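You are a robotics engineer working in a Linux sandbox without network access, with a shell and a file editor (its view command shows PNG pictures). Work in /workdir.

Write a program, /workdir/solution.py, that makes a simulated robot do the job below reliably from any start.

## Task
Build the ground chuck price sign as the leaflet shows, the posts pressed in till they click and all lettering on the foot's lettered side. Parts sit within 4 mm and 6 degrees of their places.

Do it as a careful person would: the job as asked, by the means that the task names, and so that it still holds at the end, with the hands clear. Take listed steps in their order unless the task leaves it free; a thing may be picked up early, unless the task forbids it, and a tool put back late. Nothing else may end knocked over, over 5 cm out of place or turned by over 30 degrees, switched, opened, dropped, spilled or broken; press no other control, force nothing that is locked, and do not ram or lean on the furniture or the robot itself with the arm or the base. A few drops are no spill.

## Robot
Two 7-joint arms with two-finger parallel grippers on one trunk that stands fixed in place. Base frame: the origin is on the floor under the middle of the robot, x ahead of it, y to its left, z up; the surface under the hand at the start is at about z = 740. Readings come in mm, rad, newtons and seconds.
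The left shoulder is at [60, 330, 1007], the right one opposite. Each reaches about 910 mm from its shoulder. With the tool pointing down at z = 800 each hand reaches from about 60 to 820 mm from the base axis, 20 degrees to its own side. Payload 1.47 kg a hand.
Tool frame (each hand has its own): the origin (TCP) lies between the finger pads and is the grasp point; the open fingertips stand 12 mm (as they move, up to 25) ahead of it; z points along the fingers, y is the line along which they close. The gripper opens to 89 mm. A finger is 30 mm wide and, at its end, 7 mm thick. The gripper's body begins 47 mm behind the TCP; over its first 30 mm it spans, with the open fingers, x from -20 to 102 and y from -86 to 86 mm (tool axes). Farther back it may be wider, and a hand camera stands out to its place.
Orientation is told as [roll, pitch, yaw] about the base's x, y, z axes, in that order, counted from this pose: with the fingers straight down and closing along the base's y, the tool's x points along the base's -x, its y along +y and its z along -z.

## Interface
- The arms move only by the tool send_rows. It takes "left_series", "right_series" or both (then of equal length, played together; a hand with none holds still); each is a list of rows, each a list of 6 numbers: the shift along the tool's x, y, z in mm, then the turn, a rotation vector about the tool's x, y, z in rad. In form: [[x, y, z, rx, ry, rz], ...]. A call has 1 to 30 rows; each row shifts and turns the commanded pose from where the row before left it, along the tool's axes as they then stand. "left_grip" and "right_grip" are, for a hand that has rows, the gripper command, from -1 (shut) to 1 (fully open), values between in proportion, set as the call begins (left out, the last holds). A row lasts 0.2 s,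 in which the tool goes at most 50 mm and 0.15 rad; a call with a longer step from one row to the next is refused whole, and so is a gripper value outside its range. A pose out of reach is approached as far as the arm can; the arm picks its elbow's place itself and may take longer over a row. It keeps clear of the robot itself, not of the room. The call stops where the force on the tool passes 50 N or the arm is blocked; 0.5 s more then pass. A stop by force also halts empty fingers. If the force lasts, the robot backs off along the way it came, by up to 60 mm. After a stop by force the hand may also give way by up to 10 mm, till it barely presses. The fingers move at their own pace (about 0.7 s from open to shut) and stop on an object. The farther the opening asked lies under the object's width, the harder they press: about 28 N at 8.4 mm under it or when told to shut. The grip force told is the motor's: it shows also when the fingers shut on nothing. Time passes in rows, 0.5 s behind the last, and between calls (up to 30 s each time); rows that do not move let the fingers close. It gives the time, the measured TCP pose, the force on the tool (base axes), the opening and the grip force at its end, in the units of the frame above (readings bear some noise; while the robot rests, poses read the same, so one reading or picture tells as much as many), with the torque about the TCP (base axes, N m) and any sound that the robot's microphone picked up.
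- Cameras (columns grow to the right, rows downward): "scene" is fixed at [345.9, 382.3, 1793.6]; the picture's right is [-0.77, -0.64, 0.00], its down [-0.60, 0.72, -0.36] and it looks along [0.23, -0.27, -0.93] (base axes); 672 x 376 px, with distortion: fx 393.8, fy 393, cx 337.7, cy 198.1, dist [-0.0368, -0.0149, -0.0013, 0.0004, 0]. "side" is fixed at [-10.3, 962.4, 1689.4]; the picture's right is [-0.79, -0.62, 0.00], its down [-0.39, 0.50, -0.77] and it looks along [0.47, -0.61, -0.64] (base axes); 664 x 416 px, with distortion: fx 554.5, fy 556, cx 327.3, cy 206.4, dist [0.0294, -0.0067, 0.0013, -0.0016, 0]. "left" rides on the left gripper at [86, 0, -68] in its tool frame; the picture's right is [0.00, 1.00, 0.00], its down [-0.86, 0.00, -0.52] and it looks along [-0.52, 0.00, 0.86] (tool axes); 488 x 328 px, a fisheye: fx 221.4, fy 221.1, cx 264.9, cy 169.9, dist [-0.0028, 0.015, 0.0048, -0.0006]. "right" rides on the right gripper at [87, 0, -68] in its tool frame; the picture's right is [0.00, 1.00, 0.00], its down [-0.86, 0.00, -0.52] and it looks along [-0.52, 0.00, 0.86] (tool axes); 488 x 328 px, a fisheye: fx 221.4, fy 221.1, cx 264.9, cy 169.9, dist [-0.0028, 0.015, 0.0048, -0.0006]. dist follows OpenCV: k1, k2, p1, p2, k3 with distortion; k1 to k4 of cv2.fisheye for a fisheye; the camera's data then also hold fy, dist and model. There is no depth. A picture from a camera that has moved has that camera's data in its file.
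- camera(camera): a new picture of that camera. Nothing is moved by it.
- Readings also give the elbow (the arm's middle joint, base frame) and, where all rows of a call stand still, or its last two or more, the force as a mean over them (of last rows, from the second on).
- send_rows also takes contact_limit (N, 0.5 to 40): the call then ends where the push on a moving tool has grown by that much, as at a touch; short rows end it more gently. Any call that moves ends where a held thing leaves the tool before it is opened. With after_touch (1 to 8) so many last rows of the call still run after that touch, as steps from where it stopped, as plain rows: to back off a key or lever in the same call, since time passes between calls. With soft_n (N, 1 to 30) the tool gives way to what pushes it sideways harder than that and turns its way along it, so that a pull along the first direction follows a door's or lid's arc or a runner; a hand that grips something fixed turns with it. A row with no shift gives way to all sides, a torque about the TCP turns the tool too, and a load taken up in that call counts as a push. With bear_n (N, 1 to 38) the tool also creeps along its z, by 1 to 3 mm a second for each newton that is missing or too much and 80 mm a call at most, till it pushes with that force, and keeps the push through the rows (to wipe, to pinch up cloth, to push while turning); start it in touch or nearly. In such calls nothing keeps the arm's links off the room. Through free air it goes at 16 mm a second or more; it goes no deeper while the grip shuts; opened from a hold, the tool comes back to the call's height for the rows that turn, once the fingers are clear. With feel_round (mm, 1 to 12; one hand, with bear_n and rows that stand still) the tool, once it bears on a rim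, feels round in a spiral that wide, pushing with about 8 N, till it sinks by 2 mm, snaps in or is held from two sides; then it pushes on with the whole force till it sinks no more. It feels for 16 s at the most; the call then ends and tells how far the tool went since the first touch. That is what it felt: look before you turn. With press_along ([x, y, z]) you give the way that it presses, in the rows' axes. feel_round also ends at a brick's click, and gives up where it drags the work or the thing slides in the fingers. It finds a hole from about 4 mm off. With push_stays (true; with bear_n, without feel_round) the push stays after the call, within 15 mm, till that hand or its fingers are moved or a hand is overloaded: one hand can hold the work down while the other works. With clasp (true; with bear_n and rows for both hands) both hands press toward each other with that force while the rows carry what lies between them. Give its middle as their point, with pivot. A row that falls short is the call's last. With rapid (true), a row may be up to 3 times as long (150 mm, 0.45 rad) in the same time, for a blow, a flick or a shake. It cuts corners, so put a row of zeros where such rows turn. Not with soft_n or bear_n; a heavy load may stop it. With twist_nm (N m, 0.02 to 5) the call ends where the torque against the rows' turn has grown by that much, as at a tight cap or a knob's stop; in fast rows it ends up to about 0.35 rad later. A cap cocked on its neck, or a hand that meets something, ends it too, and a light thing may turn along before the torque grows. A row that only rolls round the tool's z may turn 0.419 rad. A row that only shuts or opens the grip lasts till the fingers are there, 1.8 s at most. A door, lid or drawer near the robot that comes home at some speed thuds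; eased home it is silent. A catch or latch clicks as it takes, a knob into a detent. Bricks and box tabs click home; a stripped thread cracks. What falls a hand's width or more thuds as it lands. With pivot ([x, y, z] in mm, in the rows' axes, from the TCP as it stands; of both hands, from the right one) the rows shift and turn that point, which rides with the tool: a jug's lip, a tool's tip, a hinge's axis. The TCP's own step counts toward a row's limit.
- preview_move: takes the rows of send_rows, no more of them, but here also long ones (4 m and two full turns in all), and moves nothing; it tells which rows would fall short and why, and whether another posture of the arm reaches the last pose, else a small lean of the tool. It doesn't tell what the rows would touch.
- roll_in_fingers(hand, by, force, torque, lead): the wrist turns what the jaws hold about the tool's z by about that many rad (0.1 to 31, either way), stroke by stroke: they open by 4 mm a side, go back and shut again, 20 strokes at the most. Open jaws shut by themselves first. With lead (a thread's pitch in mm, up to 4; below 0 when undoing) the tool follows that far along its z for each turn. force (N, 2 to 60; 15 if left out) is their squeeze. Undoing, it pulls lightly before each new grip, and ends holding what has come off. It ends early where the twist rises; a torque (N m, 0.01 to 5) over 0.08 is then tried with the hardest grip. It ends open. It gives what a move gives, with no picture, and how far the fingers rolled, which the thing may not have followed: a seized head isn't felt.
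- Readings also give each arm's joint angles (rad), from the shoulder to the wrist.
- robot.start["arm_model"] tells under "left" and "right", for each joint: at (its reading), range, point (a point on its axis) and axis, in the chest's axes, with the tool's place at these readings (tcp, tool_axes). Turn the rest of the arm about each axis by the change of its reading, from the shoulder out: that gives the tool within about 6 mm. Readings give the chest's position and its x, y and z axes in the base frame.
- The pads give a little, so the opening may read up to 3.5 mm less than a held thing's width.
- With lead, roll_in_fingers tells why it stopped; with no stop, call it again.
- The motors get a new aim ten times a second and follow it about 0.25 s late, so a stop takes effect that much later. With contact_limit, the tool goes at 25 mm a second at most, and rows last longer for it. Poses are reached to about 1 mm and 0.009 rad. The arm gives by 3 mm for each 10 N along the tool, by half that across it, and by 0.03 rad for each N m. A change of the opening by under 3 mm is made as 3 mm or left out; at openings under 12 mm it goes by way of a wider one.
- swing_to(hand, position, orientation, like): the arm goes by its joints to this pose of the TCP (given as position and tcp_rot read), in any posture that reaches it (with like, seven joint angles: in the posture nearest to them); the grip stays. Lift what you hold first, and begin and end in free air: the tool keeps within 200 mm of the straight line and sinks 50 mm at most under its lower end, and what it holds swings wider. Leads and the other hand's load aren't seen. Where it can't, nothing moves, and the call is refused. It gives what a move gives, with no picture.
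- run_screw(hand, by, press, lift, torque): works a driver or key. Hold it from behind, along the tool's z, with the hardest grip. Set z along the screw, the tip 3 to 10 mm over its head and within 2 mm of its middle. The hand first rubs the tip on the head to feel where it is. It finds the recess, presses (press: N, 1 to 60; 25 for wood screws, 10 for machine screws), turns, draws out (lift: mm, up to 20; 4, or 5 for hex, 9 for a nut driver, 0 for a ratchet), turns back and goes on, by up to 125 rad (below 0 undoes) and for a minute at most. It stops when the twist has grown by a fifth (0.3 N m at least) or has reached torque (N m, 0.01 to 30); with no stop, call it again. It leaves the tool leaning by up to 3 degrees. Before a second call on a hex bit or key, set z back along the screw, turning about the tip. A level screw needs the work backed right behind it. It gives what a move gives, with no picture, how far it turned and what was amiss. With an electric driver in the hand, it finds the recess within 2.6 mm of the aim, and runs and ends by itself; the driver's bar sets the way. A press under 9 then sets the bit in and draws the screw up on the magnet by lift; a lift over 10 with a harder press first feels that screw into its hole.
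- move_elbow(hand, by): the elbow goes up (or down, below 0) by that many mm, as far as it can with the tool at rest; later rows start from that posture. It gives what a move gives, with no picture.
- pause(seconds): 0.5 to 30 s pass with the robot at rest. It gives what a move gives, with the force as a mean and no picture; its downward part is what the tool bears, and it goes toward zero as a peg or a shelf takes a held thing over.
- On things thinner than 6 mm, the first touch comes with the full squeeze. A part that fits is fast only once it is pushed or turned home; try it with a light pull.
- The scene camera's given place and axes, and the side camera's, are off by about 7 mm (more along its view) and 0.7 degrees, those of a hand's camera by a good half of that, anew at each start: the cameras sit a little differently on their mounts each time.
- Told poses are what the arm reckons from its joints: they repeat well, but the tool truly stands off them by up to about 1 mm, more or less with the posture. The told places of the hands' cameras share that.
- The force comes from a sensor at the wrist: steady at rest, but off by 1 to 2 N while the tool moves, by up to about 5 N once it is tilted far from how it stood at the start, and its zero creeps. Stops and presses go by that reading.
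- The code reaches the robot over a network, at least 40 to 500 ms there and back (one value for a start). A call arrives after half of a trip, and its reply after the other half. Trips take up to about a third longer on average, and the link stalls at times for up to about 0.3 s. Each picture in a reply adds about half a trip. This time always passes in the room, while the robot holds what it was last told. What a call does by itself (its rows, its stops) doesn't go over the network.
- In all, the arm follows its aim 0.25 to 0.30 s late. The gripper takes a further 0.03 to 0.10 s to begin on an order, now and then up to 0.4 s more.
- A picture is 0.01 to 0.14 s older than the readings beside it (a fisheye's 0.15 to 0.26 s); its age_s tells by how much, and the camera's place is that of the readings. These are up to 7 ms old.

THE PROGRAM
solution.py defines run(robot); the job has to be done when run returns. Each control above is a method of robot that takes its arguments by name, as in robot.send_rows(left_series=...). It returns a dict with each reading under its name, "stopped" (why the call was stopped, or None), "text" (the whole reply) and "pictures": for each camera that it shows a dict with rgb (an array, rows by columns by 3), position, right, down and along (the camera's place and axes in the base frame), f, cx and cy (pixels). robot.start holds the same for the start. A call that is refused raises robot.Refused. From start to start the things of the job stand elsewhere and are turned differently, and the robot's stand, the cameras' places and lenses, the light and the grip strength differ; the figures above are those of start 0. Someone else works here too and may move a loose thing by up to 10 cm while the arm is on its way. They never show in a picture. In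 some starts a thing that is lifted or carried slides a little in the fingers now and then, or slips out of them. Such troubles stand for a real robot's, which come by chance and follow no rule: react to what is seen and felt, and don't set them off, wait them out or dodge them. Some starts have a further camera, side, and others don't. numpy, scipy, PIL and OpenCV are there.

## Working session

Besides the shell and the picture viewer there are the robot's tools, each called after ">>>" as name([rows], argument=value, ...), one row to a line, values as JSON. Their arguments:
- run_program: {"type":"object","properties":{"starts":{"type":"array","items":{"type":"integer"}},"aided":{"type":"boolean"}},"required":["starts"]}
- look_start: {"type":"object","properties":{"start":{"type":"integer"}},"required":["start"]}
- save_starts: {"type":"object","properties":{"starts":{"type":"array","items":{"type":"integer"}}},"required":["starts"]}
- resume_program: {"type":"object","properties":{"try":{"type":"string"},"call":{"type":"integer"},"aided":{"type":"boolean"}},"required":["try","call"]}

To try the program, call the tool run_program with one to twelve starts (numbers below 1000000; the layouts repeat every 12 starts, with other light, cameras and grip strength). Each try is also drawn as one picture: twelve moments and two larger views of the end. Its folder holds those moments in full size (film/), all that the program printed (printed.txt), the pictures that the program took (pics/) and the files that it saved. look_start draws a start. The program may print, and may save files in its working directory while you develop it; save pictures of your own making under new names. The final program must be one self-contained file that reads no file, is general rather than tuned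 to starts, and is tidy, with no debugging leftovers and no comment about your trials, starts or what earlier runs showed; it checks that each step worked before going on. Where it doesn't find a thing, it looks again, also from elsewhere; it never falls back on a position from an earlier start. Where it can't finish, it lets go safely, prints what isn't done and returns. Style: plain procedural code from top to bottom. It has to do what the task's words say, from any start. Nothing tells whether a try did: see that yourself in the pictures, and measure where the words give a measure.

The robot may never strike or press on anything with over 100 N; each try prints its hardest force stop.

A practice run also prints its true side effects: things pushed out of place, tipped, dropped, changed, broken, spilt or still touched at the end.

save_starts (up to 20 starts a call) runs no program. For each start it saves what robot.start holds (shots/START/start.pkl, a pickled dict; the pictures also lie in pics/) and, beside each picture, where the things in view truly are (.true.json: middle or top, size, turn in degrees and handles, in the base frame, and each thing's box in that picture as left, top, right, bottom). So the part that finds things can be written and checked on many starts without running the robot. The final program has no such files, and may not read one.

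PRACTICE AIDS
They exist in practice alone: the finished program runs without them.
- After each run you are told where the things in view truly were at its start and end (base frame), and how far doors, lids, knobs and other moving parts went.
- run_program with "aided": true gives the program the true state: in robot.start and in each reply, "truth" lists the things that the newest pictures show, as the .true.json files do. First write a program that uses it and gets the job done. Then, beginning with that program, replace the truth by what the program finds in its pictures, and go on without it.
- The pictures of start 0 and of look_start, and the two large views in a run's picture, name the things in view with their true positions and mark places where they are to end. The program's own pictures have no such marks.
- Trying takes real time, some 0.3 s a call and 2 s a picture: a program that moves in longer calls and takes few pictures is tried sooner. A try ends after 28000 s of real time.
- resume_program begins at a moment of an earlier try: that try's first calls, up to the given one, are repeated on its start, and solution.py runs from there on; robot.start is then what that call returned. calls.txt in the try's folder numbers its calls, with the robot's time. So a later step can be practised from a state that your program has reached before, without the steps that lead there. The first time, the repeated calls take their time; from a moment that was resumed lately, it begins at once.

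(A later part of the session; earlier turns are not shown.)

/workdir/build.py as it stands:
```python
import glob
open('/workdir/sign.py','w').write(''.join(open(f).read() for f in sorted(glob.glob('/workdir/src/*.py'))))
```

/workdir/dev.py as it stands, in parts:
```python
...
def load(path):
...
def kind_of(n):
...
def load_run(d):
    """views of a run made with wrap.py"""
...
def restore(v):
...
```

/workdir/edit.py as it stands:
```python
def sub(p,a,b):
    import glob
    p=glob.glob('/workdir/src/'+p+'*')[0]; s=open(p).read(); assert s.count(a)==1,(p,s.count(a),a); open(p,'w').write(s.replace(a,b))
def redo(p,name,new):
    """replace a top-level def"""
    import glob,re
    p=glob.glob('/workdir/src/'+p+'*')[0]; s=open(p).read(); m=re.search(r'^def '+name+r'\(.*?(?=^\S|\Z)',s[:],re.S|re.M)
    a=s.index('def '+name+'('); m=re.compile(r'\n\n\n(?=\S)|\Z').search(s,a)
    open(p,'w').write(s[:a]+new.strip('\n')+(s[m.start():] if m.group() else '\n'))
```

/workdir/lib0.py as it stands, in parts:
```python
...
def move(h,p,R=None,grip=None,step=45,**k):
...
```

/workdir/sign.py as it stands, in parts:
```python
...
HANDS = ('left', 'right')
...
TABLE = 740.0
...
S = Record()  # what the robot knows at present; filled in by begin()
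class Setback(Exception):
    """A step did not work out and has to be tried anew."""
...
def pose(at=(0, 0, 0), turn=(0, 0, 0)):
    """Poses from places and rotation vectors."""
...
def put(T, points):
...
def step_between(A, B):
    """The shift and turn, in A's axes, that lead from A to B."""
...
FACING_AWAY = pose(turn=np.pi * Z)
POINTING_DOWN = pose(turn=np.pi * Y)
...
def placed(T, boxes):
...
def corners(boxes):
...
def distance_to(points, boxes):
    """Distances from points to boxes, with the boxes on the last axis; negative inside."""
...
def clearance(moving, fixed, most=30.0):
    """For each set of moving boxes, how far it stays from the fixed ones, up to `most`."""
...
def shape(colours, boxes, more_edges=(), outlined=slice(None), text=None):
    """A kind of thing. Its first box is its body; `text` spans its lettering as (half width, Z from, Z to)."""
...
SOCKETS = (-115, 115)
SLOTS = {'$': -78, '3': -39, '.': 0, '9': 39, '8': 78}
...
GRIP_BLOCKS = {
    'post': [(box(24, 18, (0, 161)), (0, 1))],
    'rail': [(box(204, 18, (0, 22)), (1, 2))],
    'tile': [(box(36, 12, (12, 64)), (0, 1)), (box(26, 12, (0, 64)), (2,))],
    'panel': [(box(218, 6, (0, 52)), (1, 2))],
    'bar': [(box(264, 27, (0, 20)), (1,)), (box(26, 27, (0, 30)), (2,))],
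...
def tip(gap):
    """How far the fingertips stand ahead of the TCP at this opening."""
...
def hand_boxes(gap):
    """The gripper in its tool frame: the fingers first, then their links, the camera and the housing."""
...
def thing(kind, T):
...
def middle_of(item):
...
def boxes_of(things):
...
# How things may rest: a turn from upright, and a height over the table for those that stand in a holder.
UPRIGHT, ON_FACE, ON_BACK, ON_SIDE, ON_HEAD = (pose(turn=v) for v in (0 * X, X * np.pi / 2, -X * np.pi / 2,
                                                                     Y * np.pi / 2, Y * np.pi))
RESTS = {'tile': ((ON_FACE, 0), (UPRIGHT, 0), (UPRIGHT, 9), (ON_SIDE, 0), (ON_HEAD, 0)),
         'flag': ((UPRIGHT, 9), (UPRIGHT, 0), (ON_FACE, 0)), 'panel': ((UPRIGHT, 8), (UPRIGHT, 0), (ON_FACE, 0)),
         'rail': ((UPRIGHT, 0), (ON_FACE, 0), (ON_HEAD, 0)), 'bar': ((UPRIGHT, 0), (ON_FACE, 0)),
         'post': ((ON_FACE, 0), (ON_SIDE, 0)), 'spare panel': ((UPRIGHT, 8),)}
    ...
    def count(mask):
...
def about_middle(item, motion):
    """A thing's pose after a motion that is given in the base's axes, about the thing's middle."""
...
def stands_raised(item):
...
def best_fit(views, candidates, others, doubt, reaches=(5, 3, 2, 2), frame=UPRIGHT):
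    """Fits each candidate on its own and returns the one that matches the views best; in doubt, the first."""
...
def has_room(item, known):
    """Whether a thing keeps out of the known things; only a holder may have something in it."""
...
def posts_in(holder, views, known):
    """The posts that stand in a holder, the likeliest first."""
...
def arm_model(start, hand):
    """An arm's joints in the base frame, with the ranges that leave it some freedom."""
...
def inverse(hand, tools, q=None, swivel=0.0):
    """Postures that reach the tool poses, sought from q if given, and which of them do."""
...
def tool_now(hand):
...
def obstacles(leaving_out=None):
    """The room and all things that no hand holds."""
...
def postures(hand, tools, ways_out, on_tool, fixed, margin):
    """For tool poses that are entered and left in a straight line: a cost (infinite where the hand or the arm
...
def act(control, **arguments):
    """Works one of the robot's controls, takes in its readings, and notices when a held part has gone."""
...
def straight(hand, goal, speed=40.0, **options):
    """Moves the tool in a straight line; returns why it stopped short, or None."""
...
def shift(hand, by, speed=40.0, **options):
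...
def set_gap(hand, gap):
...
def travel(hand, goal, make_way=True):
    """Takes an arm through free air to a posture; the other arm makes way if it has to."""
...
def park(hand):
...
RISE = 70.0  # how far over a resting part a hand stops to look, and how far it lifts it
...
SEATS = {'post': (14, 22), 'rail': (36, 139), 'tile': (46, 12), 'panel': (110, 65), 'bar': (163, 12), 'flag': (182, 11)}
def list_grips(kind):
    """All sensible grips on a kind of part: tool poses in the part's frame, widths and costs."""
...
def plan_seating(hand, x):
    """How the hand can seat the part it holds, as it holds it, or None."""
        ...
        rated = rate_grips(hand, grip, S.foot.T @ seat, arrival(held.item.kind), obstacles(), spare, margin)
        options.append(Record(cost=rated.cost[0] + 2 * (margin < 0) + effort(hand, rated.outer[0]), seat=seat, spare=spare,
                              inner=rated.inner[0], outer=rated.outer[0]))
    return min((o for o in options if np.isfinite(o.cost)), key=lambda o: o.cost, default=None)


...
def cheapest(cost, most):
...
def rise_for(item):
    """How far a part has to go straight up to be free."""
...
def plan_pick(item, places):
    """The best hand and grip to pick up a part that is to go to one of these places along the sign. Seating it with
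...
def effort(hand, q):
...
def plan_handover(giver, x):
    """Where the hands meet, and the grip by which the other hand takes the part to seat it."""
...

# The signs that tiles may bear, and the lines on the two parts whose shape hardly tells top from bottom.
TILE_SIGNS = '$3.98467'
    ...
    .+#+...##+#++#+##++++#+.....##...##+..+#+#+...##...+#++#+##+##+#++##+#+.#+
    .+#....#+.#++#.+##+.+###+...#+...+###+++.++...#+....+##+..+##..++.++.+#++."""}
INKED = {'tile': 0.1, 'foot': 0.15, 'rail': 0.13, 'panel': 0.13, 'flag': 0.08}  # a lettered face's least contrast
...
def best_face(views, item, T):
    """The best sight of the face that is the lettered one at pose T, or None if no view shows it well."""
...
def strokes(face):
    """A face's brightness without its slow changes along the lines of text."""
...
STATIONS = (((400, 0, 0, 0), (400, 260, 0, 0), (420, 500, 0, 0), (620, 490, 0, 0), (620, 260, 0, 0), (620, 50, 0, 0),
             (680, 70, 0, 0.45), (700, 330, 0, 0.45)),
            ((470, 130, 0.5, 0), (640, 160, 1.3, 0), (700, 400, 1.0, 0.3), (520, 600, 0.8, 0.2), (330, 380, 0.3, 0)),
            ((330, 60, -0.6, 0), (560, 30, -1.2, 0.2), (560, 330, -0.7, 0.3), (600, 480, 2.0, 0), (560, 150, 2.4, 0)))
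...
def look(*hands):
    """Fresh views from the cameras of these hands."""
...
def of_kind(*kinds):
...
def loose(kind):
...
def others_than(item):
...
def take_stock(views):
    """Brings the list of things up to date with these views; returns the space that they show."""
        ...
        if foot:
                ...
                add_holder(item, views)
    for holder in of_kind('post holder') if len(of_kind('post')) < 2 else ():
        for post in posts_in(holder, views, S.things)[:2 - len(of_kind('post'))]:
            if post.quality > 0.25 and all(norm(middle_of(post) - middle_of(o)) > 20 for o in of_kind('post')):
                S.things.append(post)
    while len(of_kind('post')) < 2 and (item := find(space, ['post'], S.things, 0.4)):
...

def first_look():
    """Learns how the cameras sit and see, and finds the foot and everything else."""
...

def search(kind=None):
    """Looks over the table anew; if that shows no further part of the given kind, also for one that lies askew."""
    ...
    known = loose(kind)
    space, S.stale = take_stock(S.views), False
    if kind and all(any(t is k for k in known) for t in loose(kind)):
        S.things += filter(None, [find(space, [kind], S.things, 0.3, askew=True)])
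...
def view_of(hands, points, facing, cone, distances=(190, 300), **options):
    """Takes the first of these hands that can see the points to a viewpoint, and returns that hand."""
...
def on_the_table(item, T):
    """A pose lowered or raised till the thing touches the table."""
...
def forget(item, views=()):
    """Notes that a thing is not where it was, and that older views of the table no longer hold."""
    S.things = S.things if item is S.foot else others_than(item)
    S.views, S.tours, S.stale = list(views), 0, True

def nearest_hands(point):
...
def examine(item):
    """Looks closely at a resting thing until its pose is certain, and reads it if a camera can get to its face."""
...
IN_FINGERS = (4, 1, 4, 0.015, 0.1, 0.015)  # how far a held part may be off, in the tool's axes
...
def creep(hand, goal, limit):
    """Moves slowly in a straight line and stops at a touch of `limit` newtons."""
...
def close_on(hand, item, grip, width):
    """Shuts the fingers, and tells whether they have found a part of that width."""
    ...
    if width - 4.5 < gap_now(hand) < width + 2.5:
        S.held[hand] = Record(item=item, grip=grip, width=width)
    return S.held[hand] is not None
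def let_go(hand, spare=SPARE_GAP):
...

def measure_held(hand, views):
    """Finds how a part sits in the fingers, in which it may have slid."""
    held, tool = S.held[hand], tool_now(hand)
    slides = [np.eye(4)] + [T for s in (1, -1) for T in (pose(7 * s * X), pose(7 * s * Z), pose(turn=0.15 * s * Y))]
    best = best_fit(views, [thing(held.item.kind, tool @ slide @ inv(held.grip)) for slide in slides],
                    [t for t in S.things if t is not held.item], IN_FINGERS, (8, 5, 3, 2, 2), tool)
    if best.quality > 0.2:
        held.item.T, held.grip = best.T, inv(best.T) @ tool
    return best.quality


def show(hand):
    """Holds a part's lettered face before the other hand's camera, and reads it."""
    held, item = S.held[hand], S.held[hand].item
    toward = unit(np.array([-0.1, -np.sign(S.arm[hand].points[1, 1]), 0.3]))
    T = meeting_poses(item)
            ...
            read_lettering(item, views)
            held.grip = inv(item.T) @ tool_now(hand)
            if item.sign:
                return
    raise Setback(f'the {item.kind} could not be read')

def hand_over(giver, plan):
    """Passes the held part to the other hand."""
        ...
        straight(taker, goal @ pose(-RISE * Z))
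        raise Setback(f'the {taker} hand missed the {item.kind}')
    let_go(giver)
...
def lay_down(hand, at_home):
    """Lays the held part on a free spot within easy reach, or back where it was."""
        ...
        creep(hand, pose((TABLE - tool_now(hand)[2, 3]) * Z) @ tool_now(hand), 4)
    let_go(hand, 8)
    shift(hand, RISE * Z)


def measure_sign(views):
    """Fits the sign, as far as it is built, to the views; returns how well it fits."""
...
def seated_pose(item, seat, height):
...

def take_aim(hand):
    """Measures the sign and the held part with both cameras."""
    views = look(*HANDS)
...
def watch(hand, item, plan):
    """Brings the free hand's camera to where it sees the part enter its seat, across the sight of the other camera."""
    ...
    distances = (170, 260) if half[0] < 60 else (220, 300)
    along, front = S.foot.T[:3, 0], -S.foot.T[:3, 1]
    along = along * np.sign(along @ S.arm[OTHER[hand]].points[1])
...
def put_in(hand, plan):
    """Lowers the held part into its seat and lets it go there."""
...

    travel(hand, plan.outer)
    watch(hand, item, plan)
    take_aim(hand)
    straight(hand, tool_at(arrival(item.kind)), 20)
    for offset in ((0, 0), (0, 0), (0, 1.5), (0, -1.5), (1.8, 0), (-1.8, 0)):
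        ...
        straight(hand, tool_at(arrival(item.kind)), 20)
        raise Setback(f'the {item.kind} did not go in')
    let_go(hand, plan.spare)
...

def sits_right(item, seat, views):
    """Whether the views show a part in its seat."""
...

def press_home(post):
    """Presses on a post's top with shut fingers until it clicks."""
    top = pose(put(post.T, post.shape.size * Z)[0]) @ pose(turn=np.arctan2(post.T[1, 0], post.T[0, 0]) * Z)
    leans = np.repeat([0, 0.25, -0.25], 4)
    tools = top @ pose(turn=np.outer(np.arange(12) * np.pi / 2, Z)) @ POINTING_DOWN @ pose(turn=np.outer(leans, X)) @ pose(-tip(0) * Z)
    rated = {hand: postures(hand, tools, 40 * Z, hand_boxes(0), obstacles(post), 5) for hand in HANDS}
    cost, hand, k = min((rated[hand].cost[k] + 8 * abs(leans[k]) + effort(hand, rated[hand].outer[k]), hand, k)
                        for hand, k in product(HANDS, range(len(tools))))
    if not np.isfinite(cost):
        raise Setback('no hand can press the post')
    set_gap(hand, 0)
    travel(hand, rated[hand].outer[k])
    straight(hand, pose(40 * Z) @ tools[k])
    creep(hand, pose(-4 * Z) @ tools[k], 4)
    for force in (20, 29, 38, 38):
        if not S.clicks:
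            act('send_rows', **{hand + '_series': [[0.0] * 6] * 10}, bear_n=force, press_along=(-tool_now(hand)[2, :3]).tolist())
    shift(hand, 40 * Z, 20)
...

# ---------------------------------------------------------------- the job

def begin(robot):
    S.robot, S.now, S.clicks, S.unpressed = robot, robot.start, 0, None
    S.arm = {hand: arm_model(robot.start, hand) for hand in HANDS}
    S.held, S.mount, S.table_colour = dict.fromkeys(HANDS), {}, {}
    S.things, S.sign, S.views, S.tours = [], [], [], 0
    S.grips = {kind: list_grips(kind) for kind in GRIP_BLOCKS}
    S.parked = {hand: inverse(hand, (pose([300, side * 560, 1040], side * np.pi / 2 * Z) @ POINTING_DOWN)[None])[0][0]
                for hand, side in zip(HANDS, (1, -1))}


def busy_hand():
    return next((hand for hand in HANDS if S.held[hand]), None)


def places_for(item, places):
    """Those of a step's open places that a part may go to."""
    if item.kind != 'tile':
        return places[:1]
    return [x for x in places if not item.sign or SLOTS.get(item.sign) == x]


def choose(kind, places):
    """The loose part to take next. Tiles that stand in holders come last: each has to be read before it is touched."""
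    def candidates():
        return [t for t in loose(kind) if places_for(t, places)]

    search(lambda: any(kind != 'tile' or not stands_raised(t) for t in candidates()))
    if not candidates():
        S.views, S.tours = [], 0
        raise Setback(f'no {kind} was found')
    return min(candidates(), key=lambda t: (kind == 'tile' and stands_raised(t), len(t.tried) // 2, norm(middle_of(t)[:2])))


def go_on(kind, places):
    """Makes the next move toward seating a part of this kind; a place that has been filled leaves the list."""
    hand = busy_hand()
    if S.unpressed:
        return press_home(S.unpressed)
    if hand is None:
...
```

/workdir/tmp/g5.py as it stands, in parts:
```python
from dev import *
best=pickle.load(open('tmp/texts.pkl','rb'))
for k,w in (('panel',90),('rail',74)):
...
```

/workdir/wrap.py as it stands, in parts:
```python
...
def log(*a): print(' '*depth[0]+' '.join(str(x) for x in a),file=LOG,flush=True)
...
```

```bash
cd /workdir && cat > tmp/e3.py <<'E'
import sys; sys.path.insert(0,'/workdir')
from edit import *
import pickle,numpy as np,cv2
best=pickle.load(open('tmp/texts.pkl','rb'))
b=np.exp(best['flag'][1]); b=np.where(np.isfinite(b),b,np.nanmean(b)); b=cv2.resize(b,(48,5),interpolation=cv2.INTER_AREA); lo,hi=np.percentile(b,[8,95]); ink=(b-lo)/(hi-lo)
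art='\n'.join('    '+''.join('.+#'[int(v>.33)+int(v>.66)] for v in r) for r in ink); print(art)
sub('g_','.+#+."""}','.+#+."""}') if False else None
sub('g_','..++.++.+#++."""}','..++.++.+#++.""", \'flag\': """\n'+art+'"""}')
sub('g_',"# The signs that tiles may bear, and the lines on the two parts whose shape hardly tells top from bottom.","# The signs that tiles may bear, and the lines GROUND CHUCK, PRICE PER POUND and SPECIAL.")
sub('h_',"S.held[hand] = Record(item=item, grip=grip, width=width)","S.held[hand] = Record(item=item, grip=grip, width=width, misses=0)")
redo('h_','pick_up','''
def touch_top(item, point, way=0 * Z):
    """Sets shut fingertips down on a part, with room to go on along a way; returns that hand, or None."""
    heading = np.arctan2(item.T[1, 0], item.T[0, 0]) + np.arange(20) * np.pi / 2
    leans = np.repeat([0 * X, 0.25 * X, -0.25 * X, 0.5 * Y, -0.5 * Y], 4, axis=0)
    tools = pose(point, np.outer(heading, Z)) @ POINTING_DOWN @ pose(turn=leans) @ pose(-tip(0) * Z)
    options = []
    for hand in HANDS:
        coming, going = (postures(hand, tools, line, hand_boxes(0), obstacles(item), 1) for line in (40 * Z, way))
        cost = coming.cost + going.cost + 10 * norm(leans, axis=1) + effort(hand, coming.outer)
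        options += [(cost[k], hand, tools[k], coming.outer[k]) for k in cheapest(cost, 1)]
    if not options:
        return None
    _, hand, tool, posture = min(options, key=lambda option: option[0])
    set_gap(hand, 0)
    travel(hand, posture)
    straight(hand, pose(40 * Z) @ tool)
    creep(hand, pose(-5 * Z) @ tool, 4)
    return hand


def bearing_down(hand, force):
    return {'bear_n': force, 'press_along': (-tool_now(hand)[2, :3]).tolist()}


def lift_off(hand):
    """Takes a hand up from a press. The second move takes up what the arm had given under the load."""
    above = pose(40 * Z) @ tool_now(hand)
    straight(hand, above, 20)
    straight(hand, above)


def drag(item):
    """Draws a part that no grip fits on into open room, with the fingertips on its top."""
    boxes, fixed, middle = boxes_of([item]), boxes_of(others_than(item)), put(item.T, item.shape.boxes[0][:3, 3])[0]
    column = middle + np.arange(100)[:, None] * Z
    top = column[distance_to(column, boxes).min(1) > 0][0]
    ways = np.array([length * np.array([np.cos(a), np.sin(a), 0]) for length in (20, 45, 80, 130) for a in np.arange(24) * np.pi / 12])
    room = clearance(placed(pose(ways[:, None] * np.linspace(0, 1, 7)[:, None] + Z), boxes), fixed, 35)
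    jammed = np.maximum(0, np.minimum(room[:, 0], 0) - room.min(1))
    cost = 4 * jammed - room[:, -1] + norm(ways, axis=1) / 10 + np.maximum(0, abs(middle[0] + ways[:, 0] - 520) - 170)
    for way in ways[cheapest(cost, 12)]:
        if hand := touch_top(item, top, way):
            shift(hand, way, 6, **bearing_down(hand, 6))
            lift_off(hand)
            item.T, S.views = pose(way) @ item.T, []
            return
    raise Setback(f'no hand can reach the {item.kind}')


def pick_up(item, plan):
    """Takes a resting part and lifts it."""
    hand, grip, rise = plan.hand, S.grips[item.kind].T[plan.index], rise_for(item) * Z
    set_gap(hand, plan.width + plan.spare)
    travel(hand, plan.posture)
    seen = best_fit(look(hand), [thing(item.kind, item.T)], others_than(item), (2, 2, 0.01, 1e-4, 1e-4, 0.01))
    if seen.seen > 12 and (seen.quality < 0.25 or norm(middle_of(seen) - middle_of(item)) > 5):
        raise Setback(f'the {item.kind} has moved')
    item.home, S.views = about_middle(seen, pose(turn=plan.skew * Z)), []
    goal = item.home @ grip
    straight(hand, pose(rise) @ goal)
    creep(hand, goal, 6)
    if norm(step_between(tool_now(hand), goal)[:3]) > 3 or not close_on(hand, item, grip, plan.width):
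        set_gap(hand, plan.width + plan.spare)
        shift(hand, rise)
        raise Setback(f'the {hand} hand missed the {item.kind}')
    S.held[hand].grip = inv(item.home) @ tool_now(hand)
    if creep(hand, pose(rise) @ goal, 20):
        raise Setback(f'the {item.kind} caught on something')
''')
redo('h_','measure_held','''
def measure_held(hand, views):
    """Finds how a part sits in the fingers, in which it may have slid a little, or a lot."""
    held, tool = S.held[hand], tool_now(hand)
    pads = pose((tip(held.width) - 8) * Z)
    little = [np.eye(4)] + [T for s in (1, -1) for T in (pose(7 * s * X), pose(7 * s * Z), pose(turn=0.15 * s * Y))]
    a_lot = [pose([x, 0, z], a * Y) for x, z, a in product((0, -12, 12, -24, 24), (0, -12, 12), (0, -0.25, 0.25, -0.5, 0.5))]
    for slides, least in ((little, 0.38), (a_lot, 0.25)):
        best = best_fit(views, [thing(held.item.kind, tool @ pads @ slide @ inv(pads) @ inv(held.grip)) for slide in slides],
                        others_than(held.item), IN_FINGERS, (8, 5, 3, 2, 2), tool)
        if best.quality > least:
            held.item.T, held.grip = best.T, inv(best.T) @ tool
            break
    return best.quality
''')
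sub('h_',"            held.grip = inv(item.T) @ tool_now(hand)\n","")
sub('h_',"    raise Setback(f'the {item.kind} could not be read')","    held.misses += 2\n    raise Setback(f'the {item.kind} could not be read')")
sub('h_',"        raise Setback(f'the {taker} hand missed the {item.kind}')","        held.misses += 1\n        raise Setback(f'the {taker} hand missed the {item.kind}')")
sub('h_',"    let_go(hand, 8)\n    shift(hand, RISE * Z)","    let_go(hand, 8)\n    shift(hand, RISE * Z)\n    item.T, S.views = on_the_table(item, item.T) if item.T[2, 3] < TABLE else item.T, []")
redo('h_','take_aim','''
def take_aim(hand, plan):
    """Measures the sign and the held part with both cameras, and checks that the plan still holds."""
    views = look(*HANDS)
    if measure_sign(views) < 0.2:
        forget(S.foot)
        raise Setback('the sign is not where it was')
    measure_held(hand, views)
    slide = step_between(plan.grip, S.held[hand].grip)
    if norm(slide[:3]) > 6 or norm(slide[3:]) > 0.12:
        raise Setback(f'the {S.held[hand].item.kind} has slid in the fingers')


def sign_front():
    """The level direction from the sign toward the robot."""
    return -S.foot.T[:3, 1] * np.sign(S.foot.T[0, 1])
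''')
sub('f_',"seat=seat, spare=spare,\n                              inner=","seat=seat, spare=spare,\n                              grip=held.grip, inner=")
sub('h_',"S.foot.T[:3, 0], -S.foot.T[:3, 1]","S.foot.T[:3, 0], sign_front()")
sub('h_','''    travel(hand, plan.outer)
    watch(hand, item, plan)
    take_aim(hand)
''','''    S.placing, S.clicks = Record(item=item, seat=plan.seat), 0
    travel(hand, plan.outer)
    watch(hand, item, plan)
    take_aim(hand, plan)
''')
sub('h_',"        take_aim(hand)\n","        take_aim(hand, plan)\n")
sub('h_',"        raise Setback(f'the {item.kind} did not go in')","        held.misses += 1\n        raise Setback(f'the {item.kind} did not go in')")
redo('h_','sits_right','''
def views_of_sign(points):
    """Views of a piece of the sign from the robot's side, one from the left and one from the right."""
    views = []
    for hand in HANDS:
        park(hand)
    for side in (1, -1):
        hand = view_of(nearest_hands(points.mean(0)), points, 2.5 * sign_front() + Z + side * S.foot.T[:3, 0], 0.5, (190, 280))
        views += look(hand) if hand else []
    return views


def seen_at_seat(item, seat, views):
    """The best match for a part in its seat or stuck on the way there, and whether that is in the seat."""
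    measure_sign(views)
    guesses = [thing(item.kind, seated_pose(item, seat, height)) for height in range(0, SEATS[item.kind][1] + 8, 6)]
    best = best_fit(views, guesses, others_than(item), (1.5, 1.5, 2, 0.02, 0.04, 0.02))
    error = step_between(seated_pose(item, seat, 0), best.T)
    return best, best.quality > 0.3 and norm(error[:3]) < 3.5 and norm(error[3:]) < 0.08


def check_seat(item, seat):
    """Adds a part that has left the hand over the sign to the sign, if it is seen in its seat."""
    item.T, S.things, S.placing = seated_pose(item, seat, 0), others_than(item) + [item], None
    best, is_seated = seen_at_seat(item, seat, look(*HANDS))
    if not is_seated:
        best, is_seated = seen_at_seat(item, seat, views_of_sign(corners(boxes_of([item])[:1]) + 15 * sign_front()))
    if not is_seated:
        item.T = best.T
        if best.quality < 0.45:
            forget(item)
        raise Setback(f'the {item.kind} is not in its seat')
    item.T = seated_pose(item, seat, 0)
    S.sign.append(item)
    S.unpressed = item if item.kind == 'post' and not S.clicks else None
''')
redo('h_','press_home','''
def press_home(post):
    """Presses on a post's top with shut fingers until it clicks."""
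    hand = touch_top(post, put(post.T, post.shape.size * Z)[0])
    if hand is None:
        raise Setback('no hand can press the post')
    for force in (20, 29, 38, 38):
        if not S.clicks:
            act('send_rows', **{hand + '_series': [[0.0] * 6] * 10}, **bearing_down(hand, force))
    lift_off(hand)
    if not S.clicks:
        post.tried.append(('press', hand))
        if sum(what == 'press' for what, _ in post.tried) < 3:
            raise Setback('the post did not click')
        print('Not sure: a post was pressed as hard as the hand may, but no click was heard.')
    S.unpressed = None
''')
open('src/i_job.py','w').write('''

# ---------------------------------------------------------------- the job

# The leaflet's steps: a kind of part, and its places along the sign.
STEPS = (('post', SOCKETS), ('rail', [0]), ('tile', SLOTS.values()), ('panel', [0]), ('bar', [0]), ('flag', [0]))


def begin(robot):
    S.robot, S.now, S.clicks, S.unpressed, S.placing = robot, robot.start, 0, None, None
    S.arm = {hand: arm_model(robot.start, hand) for hand in HANDS}
    S.held, S.mount, S.table_colour = dict.fromkeys(HANDS), {}, {}
    S.foot, S.things, S.sign, S.views, S.tours, S.stale = None, [], [], [], 0, False
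    S.grips = {kind: list_grips(kind) for kind in GRIP_BLOCKS}
    S.parked = {hand: inverse(hand, (pose([300, side * 560, 1040], side * np.pi / 2 * Z) @ POINTING_DOWN)[None])[0][0]
                for hand, side in zip(HANDS, (1, -1))}


def busy_hand():
    return next((hand for hand in HANDS if S.held[hand]), None)


def seat_of(part):
    return inv(S.foot.T) @ part.T


def open_places(kind, places):
    return [x for x in places if all(abs(seat_of(part)[0, 3] - x) > 5 for part in S.sign if part.kind == kind)]


def places_for(item, places):
    """Those of a step's open places that a part may go to."""
    if item.kind != 'tile':
        return places[:1]
    return [x for x in places if not item.sign or SLOTS.get(item.sign) == x]


def may_be_spare(item):
    """An unread tile in a holder may not belong to this sign: it is left alone till the table has been searched."""
    return item.kind == 'tile' and not item.sign and stands_raised(item)


def fetch(kind, places):
    """Works toward having a part for one of these places in a hand."""
    for hand in HANDS:
        park(hand)
    candidates = [t for t in loose(kind) if places_for(t, places) and not (may_be_spare(t) and len(t.tried) >= S.tours)]
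    if not candidates:
        return search(kind)
    item = min(candidates, key=lambda t: (may_be_spare(t), len(t.tried) // 2, norm(middle_of(t)[:2])))
    examine(item)
    plan = None
    if places_for(item, places) and not (may_be_spare(item) and S.tours < len(STATIONS)):
        plan = plan_pick(item, places_for(item, places))
        if plan is None and not stands_raised(item):
            drag(item)
    item.tried.append((plan.hand, plan.index) if plan else (None, None))
    if plan:
        pick_up(item, plan)


def deliver(hand, places):
    """Works toward seating the part that a hand holds."""
    item = S.held[hand].item
    S.placing = None
    if S.held[hand].misses > 1:
        lay_down(hand, at_home=False)
    elif item.shape.text and not item.sign:
        show(hand)
    elif not places_for(item, places):
        lay_down(hand, at_home=True)
    elif plan := plan_seating(hand, places_for(item, places)[0]):
        put_in(hand, plan)
    elif plan := plan_handover(hand, places_for(item, places)[0]):
        hand_over(hand, plan)
    else:
        lay_down(hand, at_home=False)


def go_on(kind, places):
    """Makes the next move toward filling these places with parts of this kind."""
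    if not S.foot:
        first_look()
    elif S.placing and not busy_hand():
        check_seat(S.placing.item, S.placing.seat)
    elif S.stale:
        search(kind)
    elif not S.foot.sided:
        examine(S.foot)
    elif S.unpressed:
        press_home(S.unpressed)
    elif busy_hand():
        deliver(busy_hand(), places)
    else:
        fetch(kind, places)


def attempt(move, *arguments):
    """Makes a move and tells whether it went through; if not, the hands draw back."""
    try:
        move(*arguments)
        return True
    except (Setback, S.robot.Refused) as setback:
        print(f'Setback: {setback}.')
    for hand in HANDS if move is not get_clear else ():
        attempt(get_clear, hand)
    return False


def do_step(kind, places):
    """Carries out one step of the leaflet; gives up after too many moves without a part going in."""
    moves, built = 0, len(S.sign)
    while open_places(kind, places) or S.unpressed:
        moves, built = moves + 1 if len(S.sign) == built else 0, len(S.sign)
        if moves > 36:
            return False
        attempt(go_on, kind, open_places(kind, places))
    return True


def check_sign():
    """Looks at the finished sign and tells which parts do not show as they should."""
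    views = views_of_sign(put(S.foot.T, np.array(list(product((-120, 120), [0], (40, 170))))) + 20 * sign_front())
    wrong = [part.kind for part in S.sign[1:] if not seen_at_seat(part, seat_of(part), views)[1]]
    print(f'Not sure: not seen in its seat: {", ".join(wrong)}.' if wrong else 'The sign is built.')


def run(robot):
    begin(robot)
    for number, (kind, places) in enumerate(STEPS):
        if not do_step(kind, places):
            print('Not done:', ', '.join(kind for kind, _ in STEPS[number:]))
            break
    else:
        attempt(check_sign)
    for _ in range(3):
        if busy_hand():
            attempt(lay_down, busy_hand(), False)
    for hand in HANDS:
        attempt(park, hand)
''')
E
python tmp/e3.py && cat > hooks.py <<'E'
import numpy as np, sign, os, pickle
from sign import *
def nearest_truth(P,item):
    import dev
    T=[t for t in (P.last.get('truth') or []) if dev.kind_of(t['name'])==item.kind]
    return min(T,key=lambda t:norm(np.array(t['centre'])-middle_of(item)),default=None)
def install(W,P):
    def diff(item):
        t=nearest_truth(P,item)
        if t: W.log('  truth',t['name'],'est-true',middle_of(item)-t['centre'],'yaw',t['yaw'],'tilt',t['tilt'],'est yaw %.1f tilt %.1f'%(np.degrees(np.arctan2(item.T[1,0],item.T[0,0])),np.degrees(np.arccos(np.clip(item.T[2,2],-1,1)))))
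    def after(name,fn):
        f=getattr(sign,name)
        def g(*a,**k):
            r=f(*a,**k); fn(r,*a); return r
        setattr(sign,name,g)
    after('examine',lambda r,i:diff(i)); after('measure_held',lambda r,h,v:diff(S.held[h].item)); after('measure_sign',lambda r,v:diff(S.foot))
    after('seen_at_seat',lambda r,i,s,v:W.log('seat?',i.kind,r[1],'q%.2f'%r[0].quality,step_between(S.foot.T@s,r[0].T)*[1,1,1,57,57,57]))
    after('take_stock',lambda r,v:W.log('stock',' '.join(f'{t.kind}:{t.quality:.2f}' for t in S.things)))
    rl=sign.read_lettering
    def read_lettering(item,views):
        F=[best_face(views,item,T) for T in (item.T,item.T@FACING_AWAY)]
        rl(item,views)
        W.log('ink',item.kind,[f and '%.3f d%.2f s%.2f'%(np.nanstd(strokes(f)),f.detail,f.shown) for f in F],item.sign)
    sign.read_lettering=read_lettering
    if os.path.exists('/workdir/inject.py'):
        import inject; inject.install(W,P)
E
sed -i "s/for n in 'first_look.*'.split/for n in 'first_look take_stock examine settle pick_up plan_pick measure_held measure_sign show hand_over plan_handover lay_down put_in watch check_seat press_home get_clear search drag check_sign'.split/" wrap.py; python build.py; python -m pyflakes sign.py 2>&1 | head; cat > tmp/p2.py <<'E'
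from dev import *
import time
V=load_run('012_start2')
restore(V[90])
item=min(loose('tile'),key=lambda t:norm(middle_of(t)-[580,-252,746]))
t0=time.time(); p=plan_pick(item,[0]); print(p,time.time()-t0)
E
./py tmp/p2.py
```

```text
    ####+++######+####+++.#######++##..+####..+##+..
    #++++.###.+##+###+....##+..++.###..#####+..##+..
    ####+.######+.+###+...##+.....+##..##+###.+##+..
    +++##+###.....+##.....##+..++.+##.+######++##+..
    ####+++#+.....+##++++.+##+##+.+#++###++##++#####
python3.13: No module named pyflakes
namespace(cost=np.float64(25.268322622881094), hand='right', index=np.int64(2285), width=np.float64(64.0), spare=12, skew=-0.14, posture=array([ 0.15,  0.36, -0.  ,  1.99,  0.  ,  0.8 ,  0.05])) 1.752183437347412
```

```bash
cd /workdir && cat > tmp/e4.py <<'E'
import sys; sys.path.insert(0,'/workdir')
from edit import *
sub('g_',"S.views, S.tours, S.stale = list(views), 0, True","S.views, S.tours, S.missing = list(views), 0, item.kind")
sub('g_',"def search(kind=None):","def search(kind):")
sub('g_',"space, S.stale = take_stock(S.views), False\n    if kind and all(","space, S.missing = take_stock(S.views), None\n    if kind in RESTS and all(")
sub('g_','''    for holder in of_kind('post holder') if len(of_kind('post')) < 2 else ():
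        for post in posts_in(holder, views, S.things)[:2 - len(of_kind('post'))]:
            if post.quality > 0.25 and all(norm(middle_of(post) - middle_of(o)) > 20 for o in of_kind('post')):
                S.things.append(post)''','''    for holder in of_kind('post holder') if len(of_kind('post')) < 2 else ():
        for post in posts_in(holder, views, S.things)[:2]:
            if post.quality > 0.28 and len(of_kind('post')) < 2 and has_room(post, of_kind('post')):
                S.things.append(post)''')
sub('i_',"S.tours, S.stale = None, [], [], [], 0, False","S.tours, S.missing = None, [], [], [], 0, None")
sub('i_',"    elif S.stale:\n        search(kind)","    elif S.missing:\n        search(S.missing)")
E
python tmp/e4.py && python build.py && cat > tmp/lint.py <<'E'
import ast,builtins,sys
src=open('/workdir/sign.py').read(); t=ast.parse(src)
glob=set(dir(builtins))
for n in t.body:
    if isinstance(n,(ast.FunctionDef,ast.ClassDef)): glob.add(n.name)
    elif isinstance(n,(ast.Import,ast.ImportFrom)): glob|={(a.asname or a.name) for a in n.names}
    else: glob|={x.id for x in ast.walk(n) if isinstance(x,ast.Name) and isinstance(x.ctx,ast.Store)}
used=set()
for n in t.body:
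    loads={x.id for x in ast.walk(n) if isinstance(x,ast.Name) and isinstance(x.ctx,ast.Load)}; used|=loads
    if isinstance(n,ast.FunctionDef):
        loc={x.id for x in ast.walk(n) if isinstance(x,ast.Name) and isinstance(x.ctx,ast.Store)}|{a.arg for x in ast.walk(n) if isinstance(x,ast.arguments) for a in x.args+x.kwonlyargs+[y for y in (x.vararg,x.kwarg) if y]}|{x.name for x in ast.walk(n) if isinstance(x,(ast.FunctionDef,ast.ExceptHandler)) and x is not n}
        for u in loads-loc-glob: print('undefined',n.name,u)
        for u in loc-loads-{'_'}: print('unused local',n.name,u)
        for u in (loc&glob)-set(dir(builtins)): print('shadows',n.name,u)
print('unused',sorted(glob-set(dir(builtins))-used-{'run'}))
A=[(x.attr,type(x.ctx).__name__) for x in ast.walk(t) if isinstance(x,ast.Attribute) and isinstance(x.value,ast.Name) and x.value.id=='S']
print('S unset',{a for a,c in A if c=='Load'}-{a for a,c in A if c=='Store'},'lines',src.count('\n'),'longest',max(map(len,src.split('\n'))))
E
python tmp/lint.py
```

```text
shadows axes_pose x
shadows unit v
shadows box x
shadows rods x
shadows box_edges v
shadows rim_edges x
shadows post_edges x
shadows in_picture v
shadows visible_edges v
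shadows fit v
shadows find_mount v
shadows labels_at v
shadows colour_share v
shadows best_views v
shadows posts_in x
shadows forward shift
unused local swing None
shadows seats_of x
shadows seating_costs x
shadows plan_seating x
shadows plan_pick x
shadows plan_handover x
shadows face_in x
shadows strokes v
shadows likeness row
shadows read_lettering row
shadows tour x
shadows measure_held x
shadows lay_down x
unused local seated_pose item
shadows seen_at_seat guesses
shadows open_places x
shadows places_for x
unused ['ON_BACK']
S unset set() lines 1943 longest 139
```

```bash
cd /workdir && sed -i 's/^        for u in (loc&glob).*$//; s/loc-loads-{._.}/loc-loads-{"_",None}/' tmp/lint.py && sed -i -E 's/seated_pose\(item, /seated_pose(/g' src/h_handling.py && python - <<'E'
import sys; sys.path.insert(0,'/workdir')
from edit import *
sub('d_','''UPRIGHT, ON_FACE, ON_BACK, ON_SIDE, ON_HEAD = (pose(turn=v) for v in (0 * X, X * np.pi / 2, -X * np.pi / 2,
                                                                     Y * np.pi / 2, Y * np.pi))''','UPRIGHT, ON_FACE, ON_SIDE, ON_HEAD = pose(turn=np.pi / 2 * np.array([0 * X, X, Y, 2 * Y]))')
sub('h_',"guesses = [thing","heights = [thing"); sub('h_',"best_fit(views, guesses,","best_fit(views, heights,")
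E
python build.py; python tmp/lint.py; grep -n "seated_pose" sign.py | head -20
```

```text
unused []
S unset set() lines 1942 longest 139
1682:def seated_pose(seat, height):
1709:    held, entry = S.held[hand], seated_pose(plan.seat, SEATS[item.kind][1] + 3)
1729:        return seated_pose(pose([*offset, 0]) @ plan.seat, height) @ held.grip
1766:    heights = [thing(item.kind, seated_pose(seat, height)) for height in range(0, SEATS[item.kind][1] + 8, 6)]
1768:    error = step_between(seated_pose(seat, 0), best.T)
1774:    item.T, S.things, S.placing = seated_pose(seat, 0), others_than(item) + [item], None
1783:    item.T = seated_pose(seat, 0)
```

>>> run_program(starts=[2,3,4,5], aided=true)

```text
start 2: the program ran to its end; ended at 115 s after 70 calls; force stops 0; side effects: none; picture: runs/013_start2/film.png
truly, at the start (base frame, mm): price rail middle [676.0, 472.0, 751.0], turned -90.0 degrees; dollar tile middle [819.0, -206.0, 746.0], turned 147.0 degrees; figure three tile middle [625.0, -403.0, 772.0], turned 59.0 degrees; point tile middle [580.0, -252.0, 746.0], turned -167.0 degrees; figure nine tile middle [558.0, -439.0, 746.0], turned 47.0 degrees; figure eight tile middle [421.0, -7.0, 746.0], turned 179.0 degrees; ground chuck panel middle [599.0, 466.0, 774.0], turned -83.0 degrees; cross bar middle [735.0, 459.0, 755.0], turned -95.0 degrees; offer flag middle [742.0, 101.0, 777.0], turned -116.0 degrees; grooved post middle [732.0, -136.0, 828.0], turned -94.0 degrees; grooved post middle [728.0, -196.0, 828.0], turned -94.0 degrees; figure four tile middle [528.0, -198.0, 781.0], turned -90.0 degrees; tile holder middle [528.0, -230.0, 750.0], turned -90.0 degrees; figure six tile middle [528.0, -326.0, 780.0],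 turned -90.0 degrees; figure seven tile middle [633.0, -198.0, 781.0], turned -90.0 degrees; tile holder middle [633.0, -230.0, 750.0], turned -90.0 degrees
truly, at the end (base frame, mm): price rail middle [676.0, 472.0, 751.0], turned -90.0 degrees; dollar tile middle [819.0, -206.0, 746.0], turned 147.0 degrees; figure three tile middle [625.0, -403.0, 772.0], turned 59.0 degrees; point tile middle [580.0, -252.0, 746.0], turned -167.0 degrees; figure nine tile middle [558.0, -439.0, 746.0], turned 47.0 degrees; figure eight tile middle [421.0, -7.0, 746.0], turned 179.0 degrees; ground chuck panel middle [599.0, 466.0, 774.0], turned -83.0 degrees; cross bar middle [735.0, 459.0, 755.0], turned -95.0 degrees; offer flag middle [742.0, 101.0, 777.0], turned -116.0 degrees; grooved post middle [732.0, -136.0, 828.0], turned -94.0 degrees; grooved post middle [728.0, -196.0, 828.0], turned -94.0 degrees; ground round panel middle [508.0, 430.0, 774.0], turned -90.0 degrees; panel holder middle [508.0, 430.0, 748.0], turned -90.0 degrees; figure six tile middle [528.0, -326.0, 780.0], turned -90.0 degrees; panel holder middle [599.0, 466.0, 748.0], turned -83.0 degrees
 places))
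    ~~~~~~~^^^^^^^^^^^^^^^^^^^^^^^^^^^^^^^^^^^^^^^^
  File "/workdir/sign.py", line 1903, in attempt
    move(*arguments)
    ~~~~^^^^^^^^^^^^
  File "/workdir/sign.py", line 1885, in go_on
    first_look()
    ~~~~~~~~~~^^
  File "/workdir/wrap.py", line 21, in g
    try: r=f(*a,**k)
           ~^^^^^^^^
  File "/workdir/sign.py", line 1389, in first_look
    S.mount[hand], S.table_colour[hand] = find_mount(own, gap_now(hand)), table_colour(own)
                                                                          ~~~~~~~~~~~~^^^^^
  File "/workdir/sign.py", line 469, in table_colour
    pixels = project(view, put(inv(camera_of(view)), points))
                                   ~~~~~~~~~^^^^^^
  File "/workdir/sign.py", line 290, in camera_of
    return view.tool @ view.slack.T @ S.mount[view.hand]
                                      ~~~~~~~^^^^^^^^^^^
KeyError: 'left'

calls 70 pics 16 real 85 cpu 2 built 0

start 3: the program ran to its end; ended at 126 s after 70 calls; force stops 0; side effects: none; picture: runs/013_start3/film.png
truly, at the start (base frame, mm): price rail middle [693.0, 395.0, 751.0], turned 101.0 degrees; dollar tile middle [423.0, -86.0, 746.0], turned 120.0 degrees; figure three tile middle [383.0, -342.0, 746.0], turned -72.0 degrees; point tile middle [815.0, -1.0, 746.0], turned -48.0 degrees; figure nine tile middle [457.0, 52.0, 746.0], turned 122.0 degrees; figure eight tile middle [631.0, -562.0, 746.0], turned 102.0 degrees; ground chuck panel middle [607.0, 333.0, 774.0], turned -83.0 degrees; cross bar middle [754.0, 362.0, 755.0], turned -91.0 degrees; offer flag middle [718.0, 12.0, 777.0], turned -100.0 degrees; grooved post middle [726.0, -179.0, 828.0], turned -75.0 degrees; grooved post middle [741.0, -237.0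, 828.0], turned -75.0 degrees; ground round panel middle [508.0, 330.0, 774.0], turned -90.0 degrees; panel holder middle [508.0, 330.0, 748.0], turned -90.0 degrees; panel holder middle [607.0, 333.0, 748.0], turned -83.0 degrees; figure four tile middle [528.0, -298.0, 781.0], turned -90.0 degrees; tile holder middle [528.0, -330.0, 750.0], turned -90.0 degrees
truly, at the end (base frame, mm): price rail middle [693.0, 395.0, 751.0], turned 101.0 degrees; dollar tile middle [423.0, -86.0, 746.0], turned 120.0 degrees; figure three tile middle [383.0, -342.0, 746.0], turned -72.0 degrees; point tile middle [815.0, -1.0, 746.0], turned -48.0 degrees; figure nine tile middle [457.0, 52.0, 746.0], turned 122.0 degrees; figure eight tile middle [631.0, -562.0, 746.0], turned 102.0 degrees; ground chuck panel middle [607.0, 333.0, 774.0], turned -83.0 degrees; cross bar middle [754.0, 362.0, 755.0], turned -91.0 degrees; offer flag middle [718.0, 12.0, 777.0], turned -100.0 degrees; grooved post middle [726.0, -179.0, 828.0], turned -75.0 degrees; grooved post middle [741.0, -237.0, 828.0], turned -75.0 degrees; figure six tile middle [528.0, -426.0, 780.0], turned -90.0 degrees; ground round panel middle [508.0, 330.0, 774.0], turned -90.0 degrees; panel holder middle [508.0, 330.0, 748.0], turned -90.0 degrees; figure four tile middle [528.0, -298.0, 781.0], turned -90.0 degrees; tile holder middle [528.0, -330.0, 750.0], turned -90.0 degrees
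 places))
    ~~~~~~~^^^^^^^^^^^^^^^^^^^^^^^^^^^^^^^^^^^^^^^^
  File "/workdir/sign.py", line 1903, in attempt
    move(*arguments)
    ~~~~^^^^^^^^^^^^
  File "/workdir/sign.py", line 1885, in go_on
    first_look()
    ~~~~~~~~~~^^
  File "/workdir/wrap.py", line 21, in g
    try: r=f(*a,**k)
           ~^^^^^^^^
  File "/workdir/sign.py", line 1389, in first_look
    S.mount[hand], S.table_colour[hand] = find_mount(own, gap_now(hand)), table_colour(own)
                                                                          ~~~~~~~~~~~~^^^^^
  File "/workdir/sign.py", line 469, in table_colour
    pixels = project(view, put(inv(camera_of(view)), points))
                                   ~~~~~~~~~^^^^^^
  File "/workdir/sign.py", line 290, in camera_of
    return view.tool @ view.slack.T @ S.mount[view.hand]
                                      ~~~~~~~^^^^^^^^^^^
KeyError: 'left'

calls 70 pics 16 real 91 cpu 2 built 0

start 4: the program ran to its end; ended at 136 s after 71 calls; force stops 0; side effects: none; picture: runs/013_start4/film.png
truly, at the start (base frame, mm): price rail middle [652.0, 280.0, 751.0], turned -94.0 degrees; dollar tile middle [426.0, -289.0, 746.0], turned 7.0 degrees; figure three tile middle [588.0, -310.0, 772.0], turned 51.0 degrees; point tile middle [566.0, -520.0, 746.0], turned 126.0 degrees; figure nine tile middle [849.0, -278.0, 746.0], turned -128.0 degrees; figure eight tile middle [330.0, -70.0, 746.0], turned -44.0 degrees; ground chuck panel middle [583.0, 282.0, 774.0], turned -87.0 degrees; cross bar middle [730.0, 313.0, 755.0], turned -92.0 degrees; offer flag middle [724.0, 78.0, 777.0], turned -112.0 degrees; grooved post middle [720.0, -252.0, 828.0], turned -94.0 degrees; grooved post middle [716.0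, -312.0, 828.0], turned -94.0 degrees; ground round panel middle [508.0, 330.0, 774.0], turned -90.0 degrees; panel holder middle [508.0, 330.0, 748.0], turned -90.0 degrees; panel holder middle [583.0, 282.0, 748.0], turned -87.0 degrees; figure six tile middle [528.0, -426.0, 780.0], turned -90.0 degrees; sign foot middle [608.0, 0.0, 758.0], turned -90.0 degrees
truly, at the end (base frame, mm): price rail middle [652.0, 280.0, 751.0], turned -94.0 degrees; dollar tile middle [426.0, -289.0, 746.0], turned 7.0 degrees; figure three tile middle [588.0, -310.0, 772.0], turned 51.0 degrees; point tile middle [566.0, -520.0, 746.0], turned 126.0 degrees; figure nine tile middle [849.0, -278.0, 746.0], turned -128.0 degrees; figure eight tile middle [330.0, -70.0, 746.0], turned -44.0 degrees; ground chuck panel middle [583.0, 282.0, 774.0], turned -87.0 degrees; cross bar middle [730.0, 313.0, 755.0], turned -92.0 degrees; offer flag middle [724.0, 78.0, 777.0], turned -112.0 degrees; grooved post middle [720.0, -252.0, 828.0], turned -94.0 degrees; grooved post middle [716.0, -312.0, 828.0], turned -94.0 degrees; figure six tile middle [528.0, -426.0, 780.0], turned -90.0 degrees; ground round panel middle [508.0, 330.0, 774.0], turned -90.0 degrees; panel holder middle [508.0, 330.0, 748.0], turned -90.0 degrees; figure four tile middle [528.0, -298.0, 781.0], turned -90.0 degrees; tile holder middle [528.0, -330.0, 750.0], turned -90.0 degrees
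 places))
    ~~~~~~~^^^^^^^^^^^^^^^^^^^^^^^^^^^^^^^^^^^^^^^^
  File "/workdir/sign.py", line 1903, in attempt
    move(*arguments)
    ~~~~^^^^^^^^^^^^
  File "/workdir/sign.py", line 1885, in go_on
    first_look()
    ~~~~~~~~~~^^
  File "/workdir/wrap.py", line 21, in g
    try: r=f(*a,**k)
           ~^^^^^^^^
  File "/workdir/sign.py", line 1389, in first_look
    S.mount[hand], S.table_colour[hand] = find_mount(own, gap_now(hand)), table_colour(own)
                                                                          ~~~~~~~~~~~~^^^^^
  File "/workdir/sign.py", line 469, in table_colour
    pixels = project(view, put(inv(camera_of(view)), points))
                                   ~~~~~~~~~^^^^^^
  File "/workdir/sign.py", line 290, in camera_of
    return view.tool @ view.slack.T @ S.mount[view.hand]
                                      ~~~~~~~^^^^^^^^^^^
KeyError: 'left'

calls 71 pics 16 real 98 cpu 2 built 0

start 5: the program ran to its end; ended at 124 s after 72 calls; force stops 0; side effects: none; picture: runs/013_start5/film.png
truly, at the start (base frame, mm): price rail middle [681.0, 385.0, 751.0], turned -87.0 degrees; dollar tile middle [633.0, -62.0, 746.0], turned -95.0 degrees; figure three tile middle [404.0, -212.0, 746.0], turned 6.0 degrees; point tile middle [461.0, 53.0, 746.0], turned -63.0 degrees; figure nine tile middle [688.0, -413.0, 746.0], turned 162.0 degrees; figure eight tile middle [413.0, -95.0, 746.0], turned -167.0 degrees; ground chuck panel middle [596.0, 446.0, 774.0], turned -82.0 degrees; cross bar middle [740.0, 425.0, 755.0], turned -95.0 degrees; offer flag middle [724.0, 174.0, 777.0], turned -87.0 degrees; grooved post middle [845.0, -14.0, 828.0], turned -93.0 degrees; grooved post middle [842.0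, -74.0, 828.0], turned -93.0 degrees; figure four tile middle [528.0, -198.0, 781.0], turned -90.0 degrees; tile holder middle [528.0, -230.0, 750.0], turned -90.0 degrees; ground round panel middle [508.0, 430.0, 774.0], turned -90.0 degrees; sign foot middle [608.0, 100.0, 758.0], turned -90.0 degrees; figure seven tile middle [633.0, -198.0, 781.0], turned -90.0 degrees
truly, at the end (base frame, mm): price rail middle [681.0, 385.0, 751.0], turned -87.0 degrees; dollar tile middle [633.0, -62.0, 746.0], turned -95.0 degrees; figure three tile middle [404.0, -212.0, 746.0], turned 6.0 degrees; point tile middle [461.0, 53.0, 746.0], turned -63.0 degrees; figure nine tile middle [688.0, -413.0, 746.0], turned 162.0 degrees; figure eight tile middle [413.0, -95.0, 746.0], turned -167.0 degrees; ground chuck panel middle [596.0, 446.0, 774.0], turned -82.0 degrees; cross bar middle [740.0, 425.0, 755.0], turned -95.0 degrees; offer flag middle [724.0, 174.0, 777.0], turned -87.0 degrees; grooved post middle [845.0, -14.0, 828.0], turned -93.0 degrees; grooved post middle [842.0, -74.0, 828.0], turned -93.0 degrees; ground round panel middle [508.0, 430.0, 774.0], turned -90.0 degrees; panel holder middle [508.0, 430.0, 748.0], turned -90.0 degrees; figure six tile middle [528.0, -326.0, 780.0], turned -90.0 degrees; panel holder middle [596.0, 446.0, 748.0], turned -82.0 degrees
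 places))
    ~~~~~~~^^^^^^^^^^^^^^^^^^^^^^^^^^^^^^^^^^^^^^^^
  File "/workdir/sign.py", line 1903, in attempt
    move(*arguments)
    ~~~~^^^^^^^^^^^^
  File "/workdir/sign.py", line 1885, in go_on
    first_look()
    ~~~~~~~~~~^^
  File "/workdir/wrap.py", line 21, in g
    try: r=f(*a,**k)
           ~^^^^^^^^
  File "/workdir/sign.py", line 1389, in first_look
    S.mount[hand], S.table_colour[hand] = find_mount(own, gap_now(hand)), table_colour(own)
                                                                          ~~~~~~~~~~~~^^^^^
  File "/workdir/sign.py", line 469, in table_colour
    pixels = project(view, put(inv(camera_of(view)), points))
                                   ~~~~~~~~~^^^^^^
  File "/workdir/sign.py", line 290, in camera_of
    return view.tool @ view.slack.T @ S.mount[view.hand]
                                      ~~~~~~~^^^^^^^^^^^
KeyError: 'left'

calls 72 pics 16 real 93 cpu 2 built 0
```

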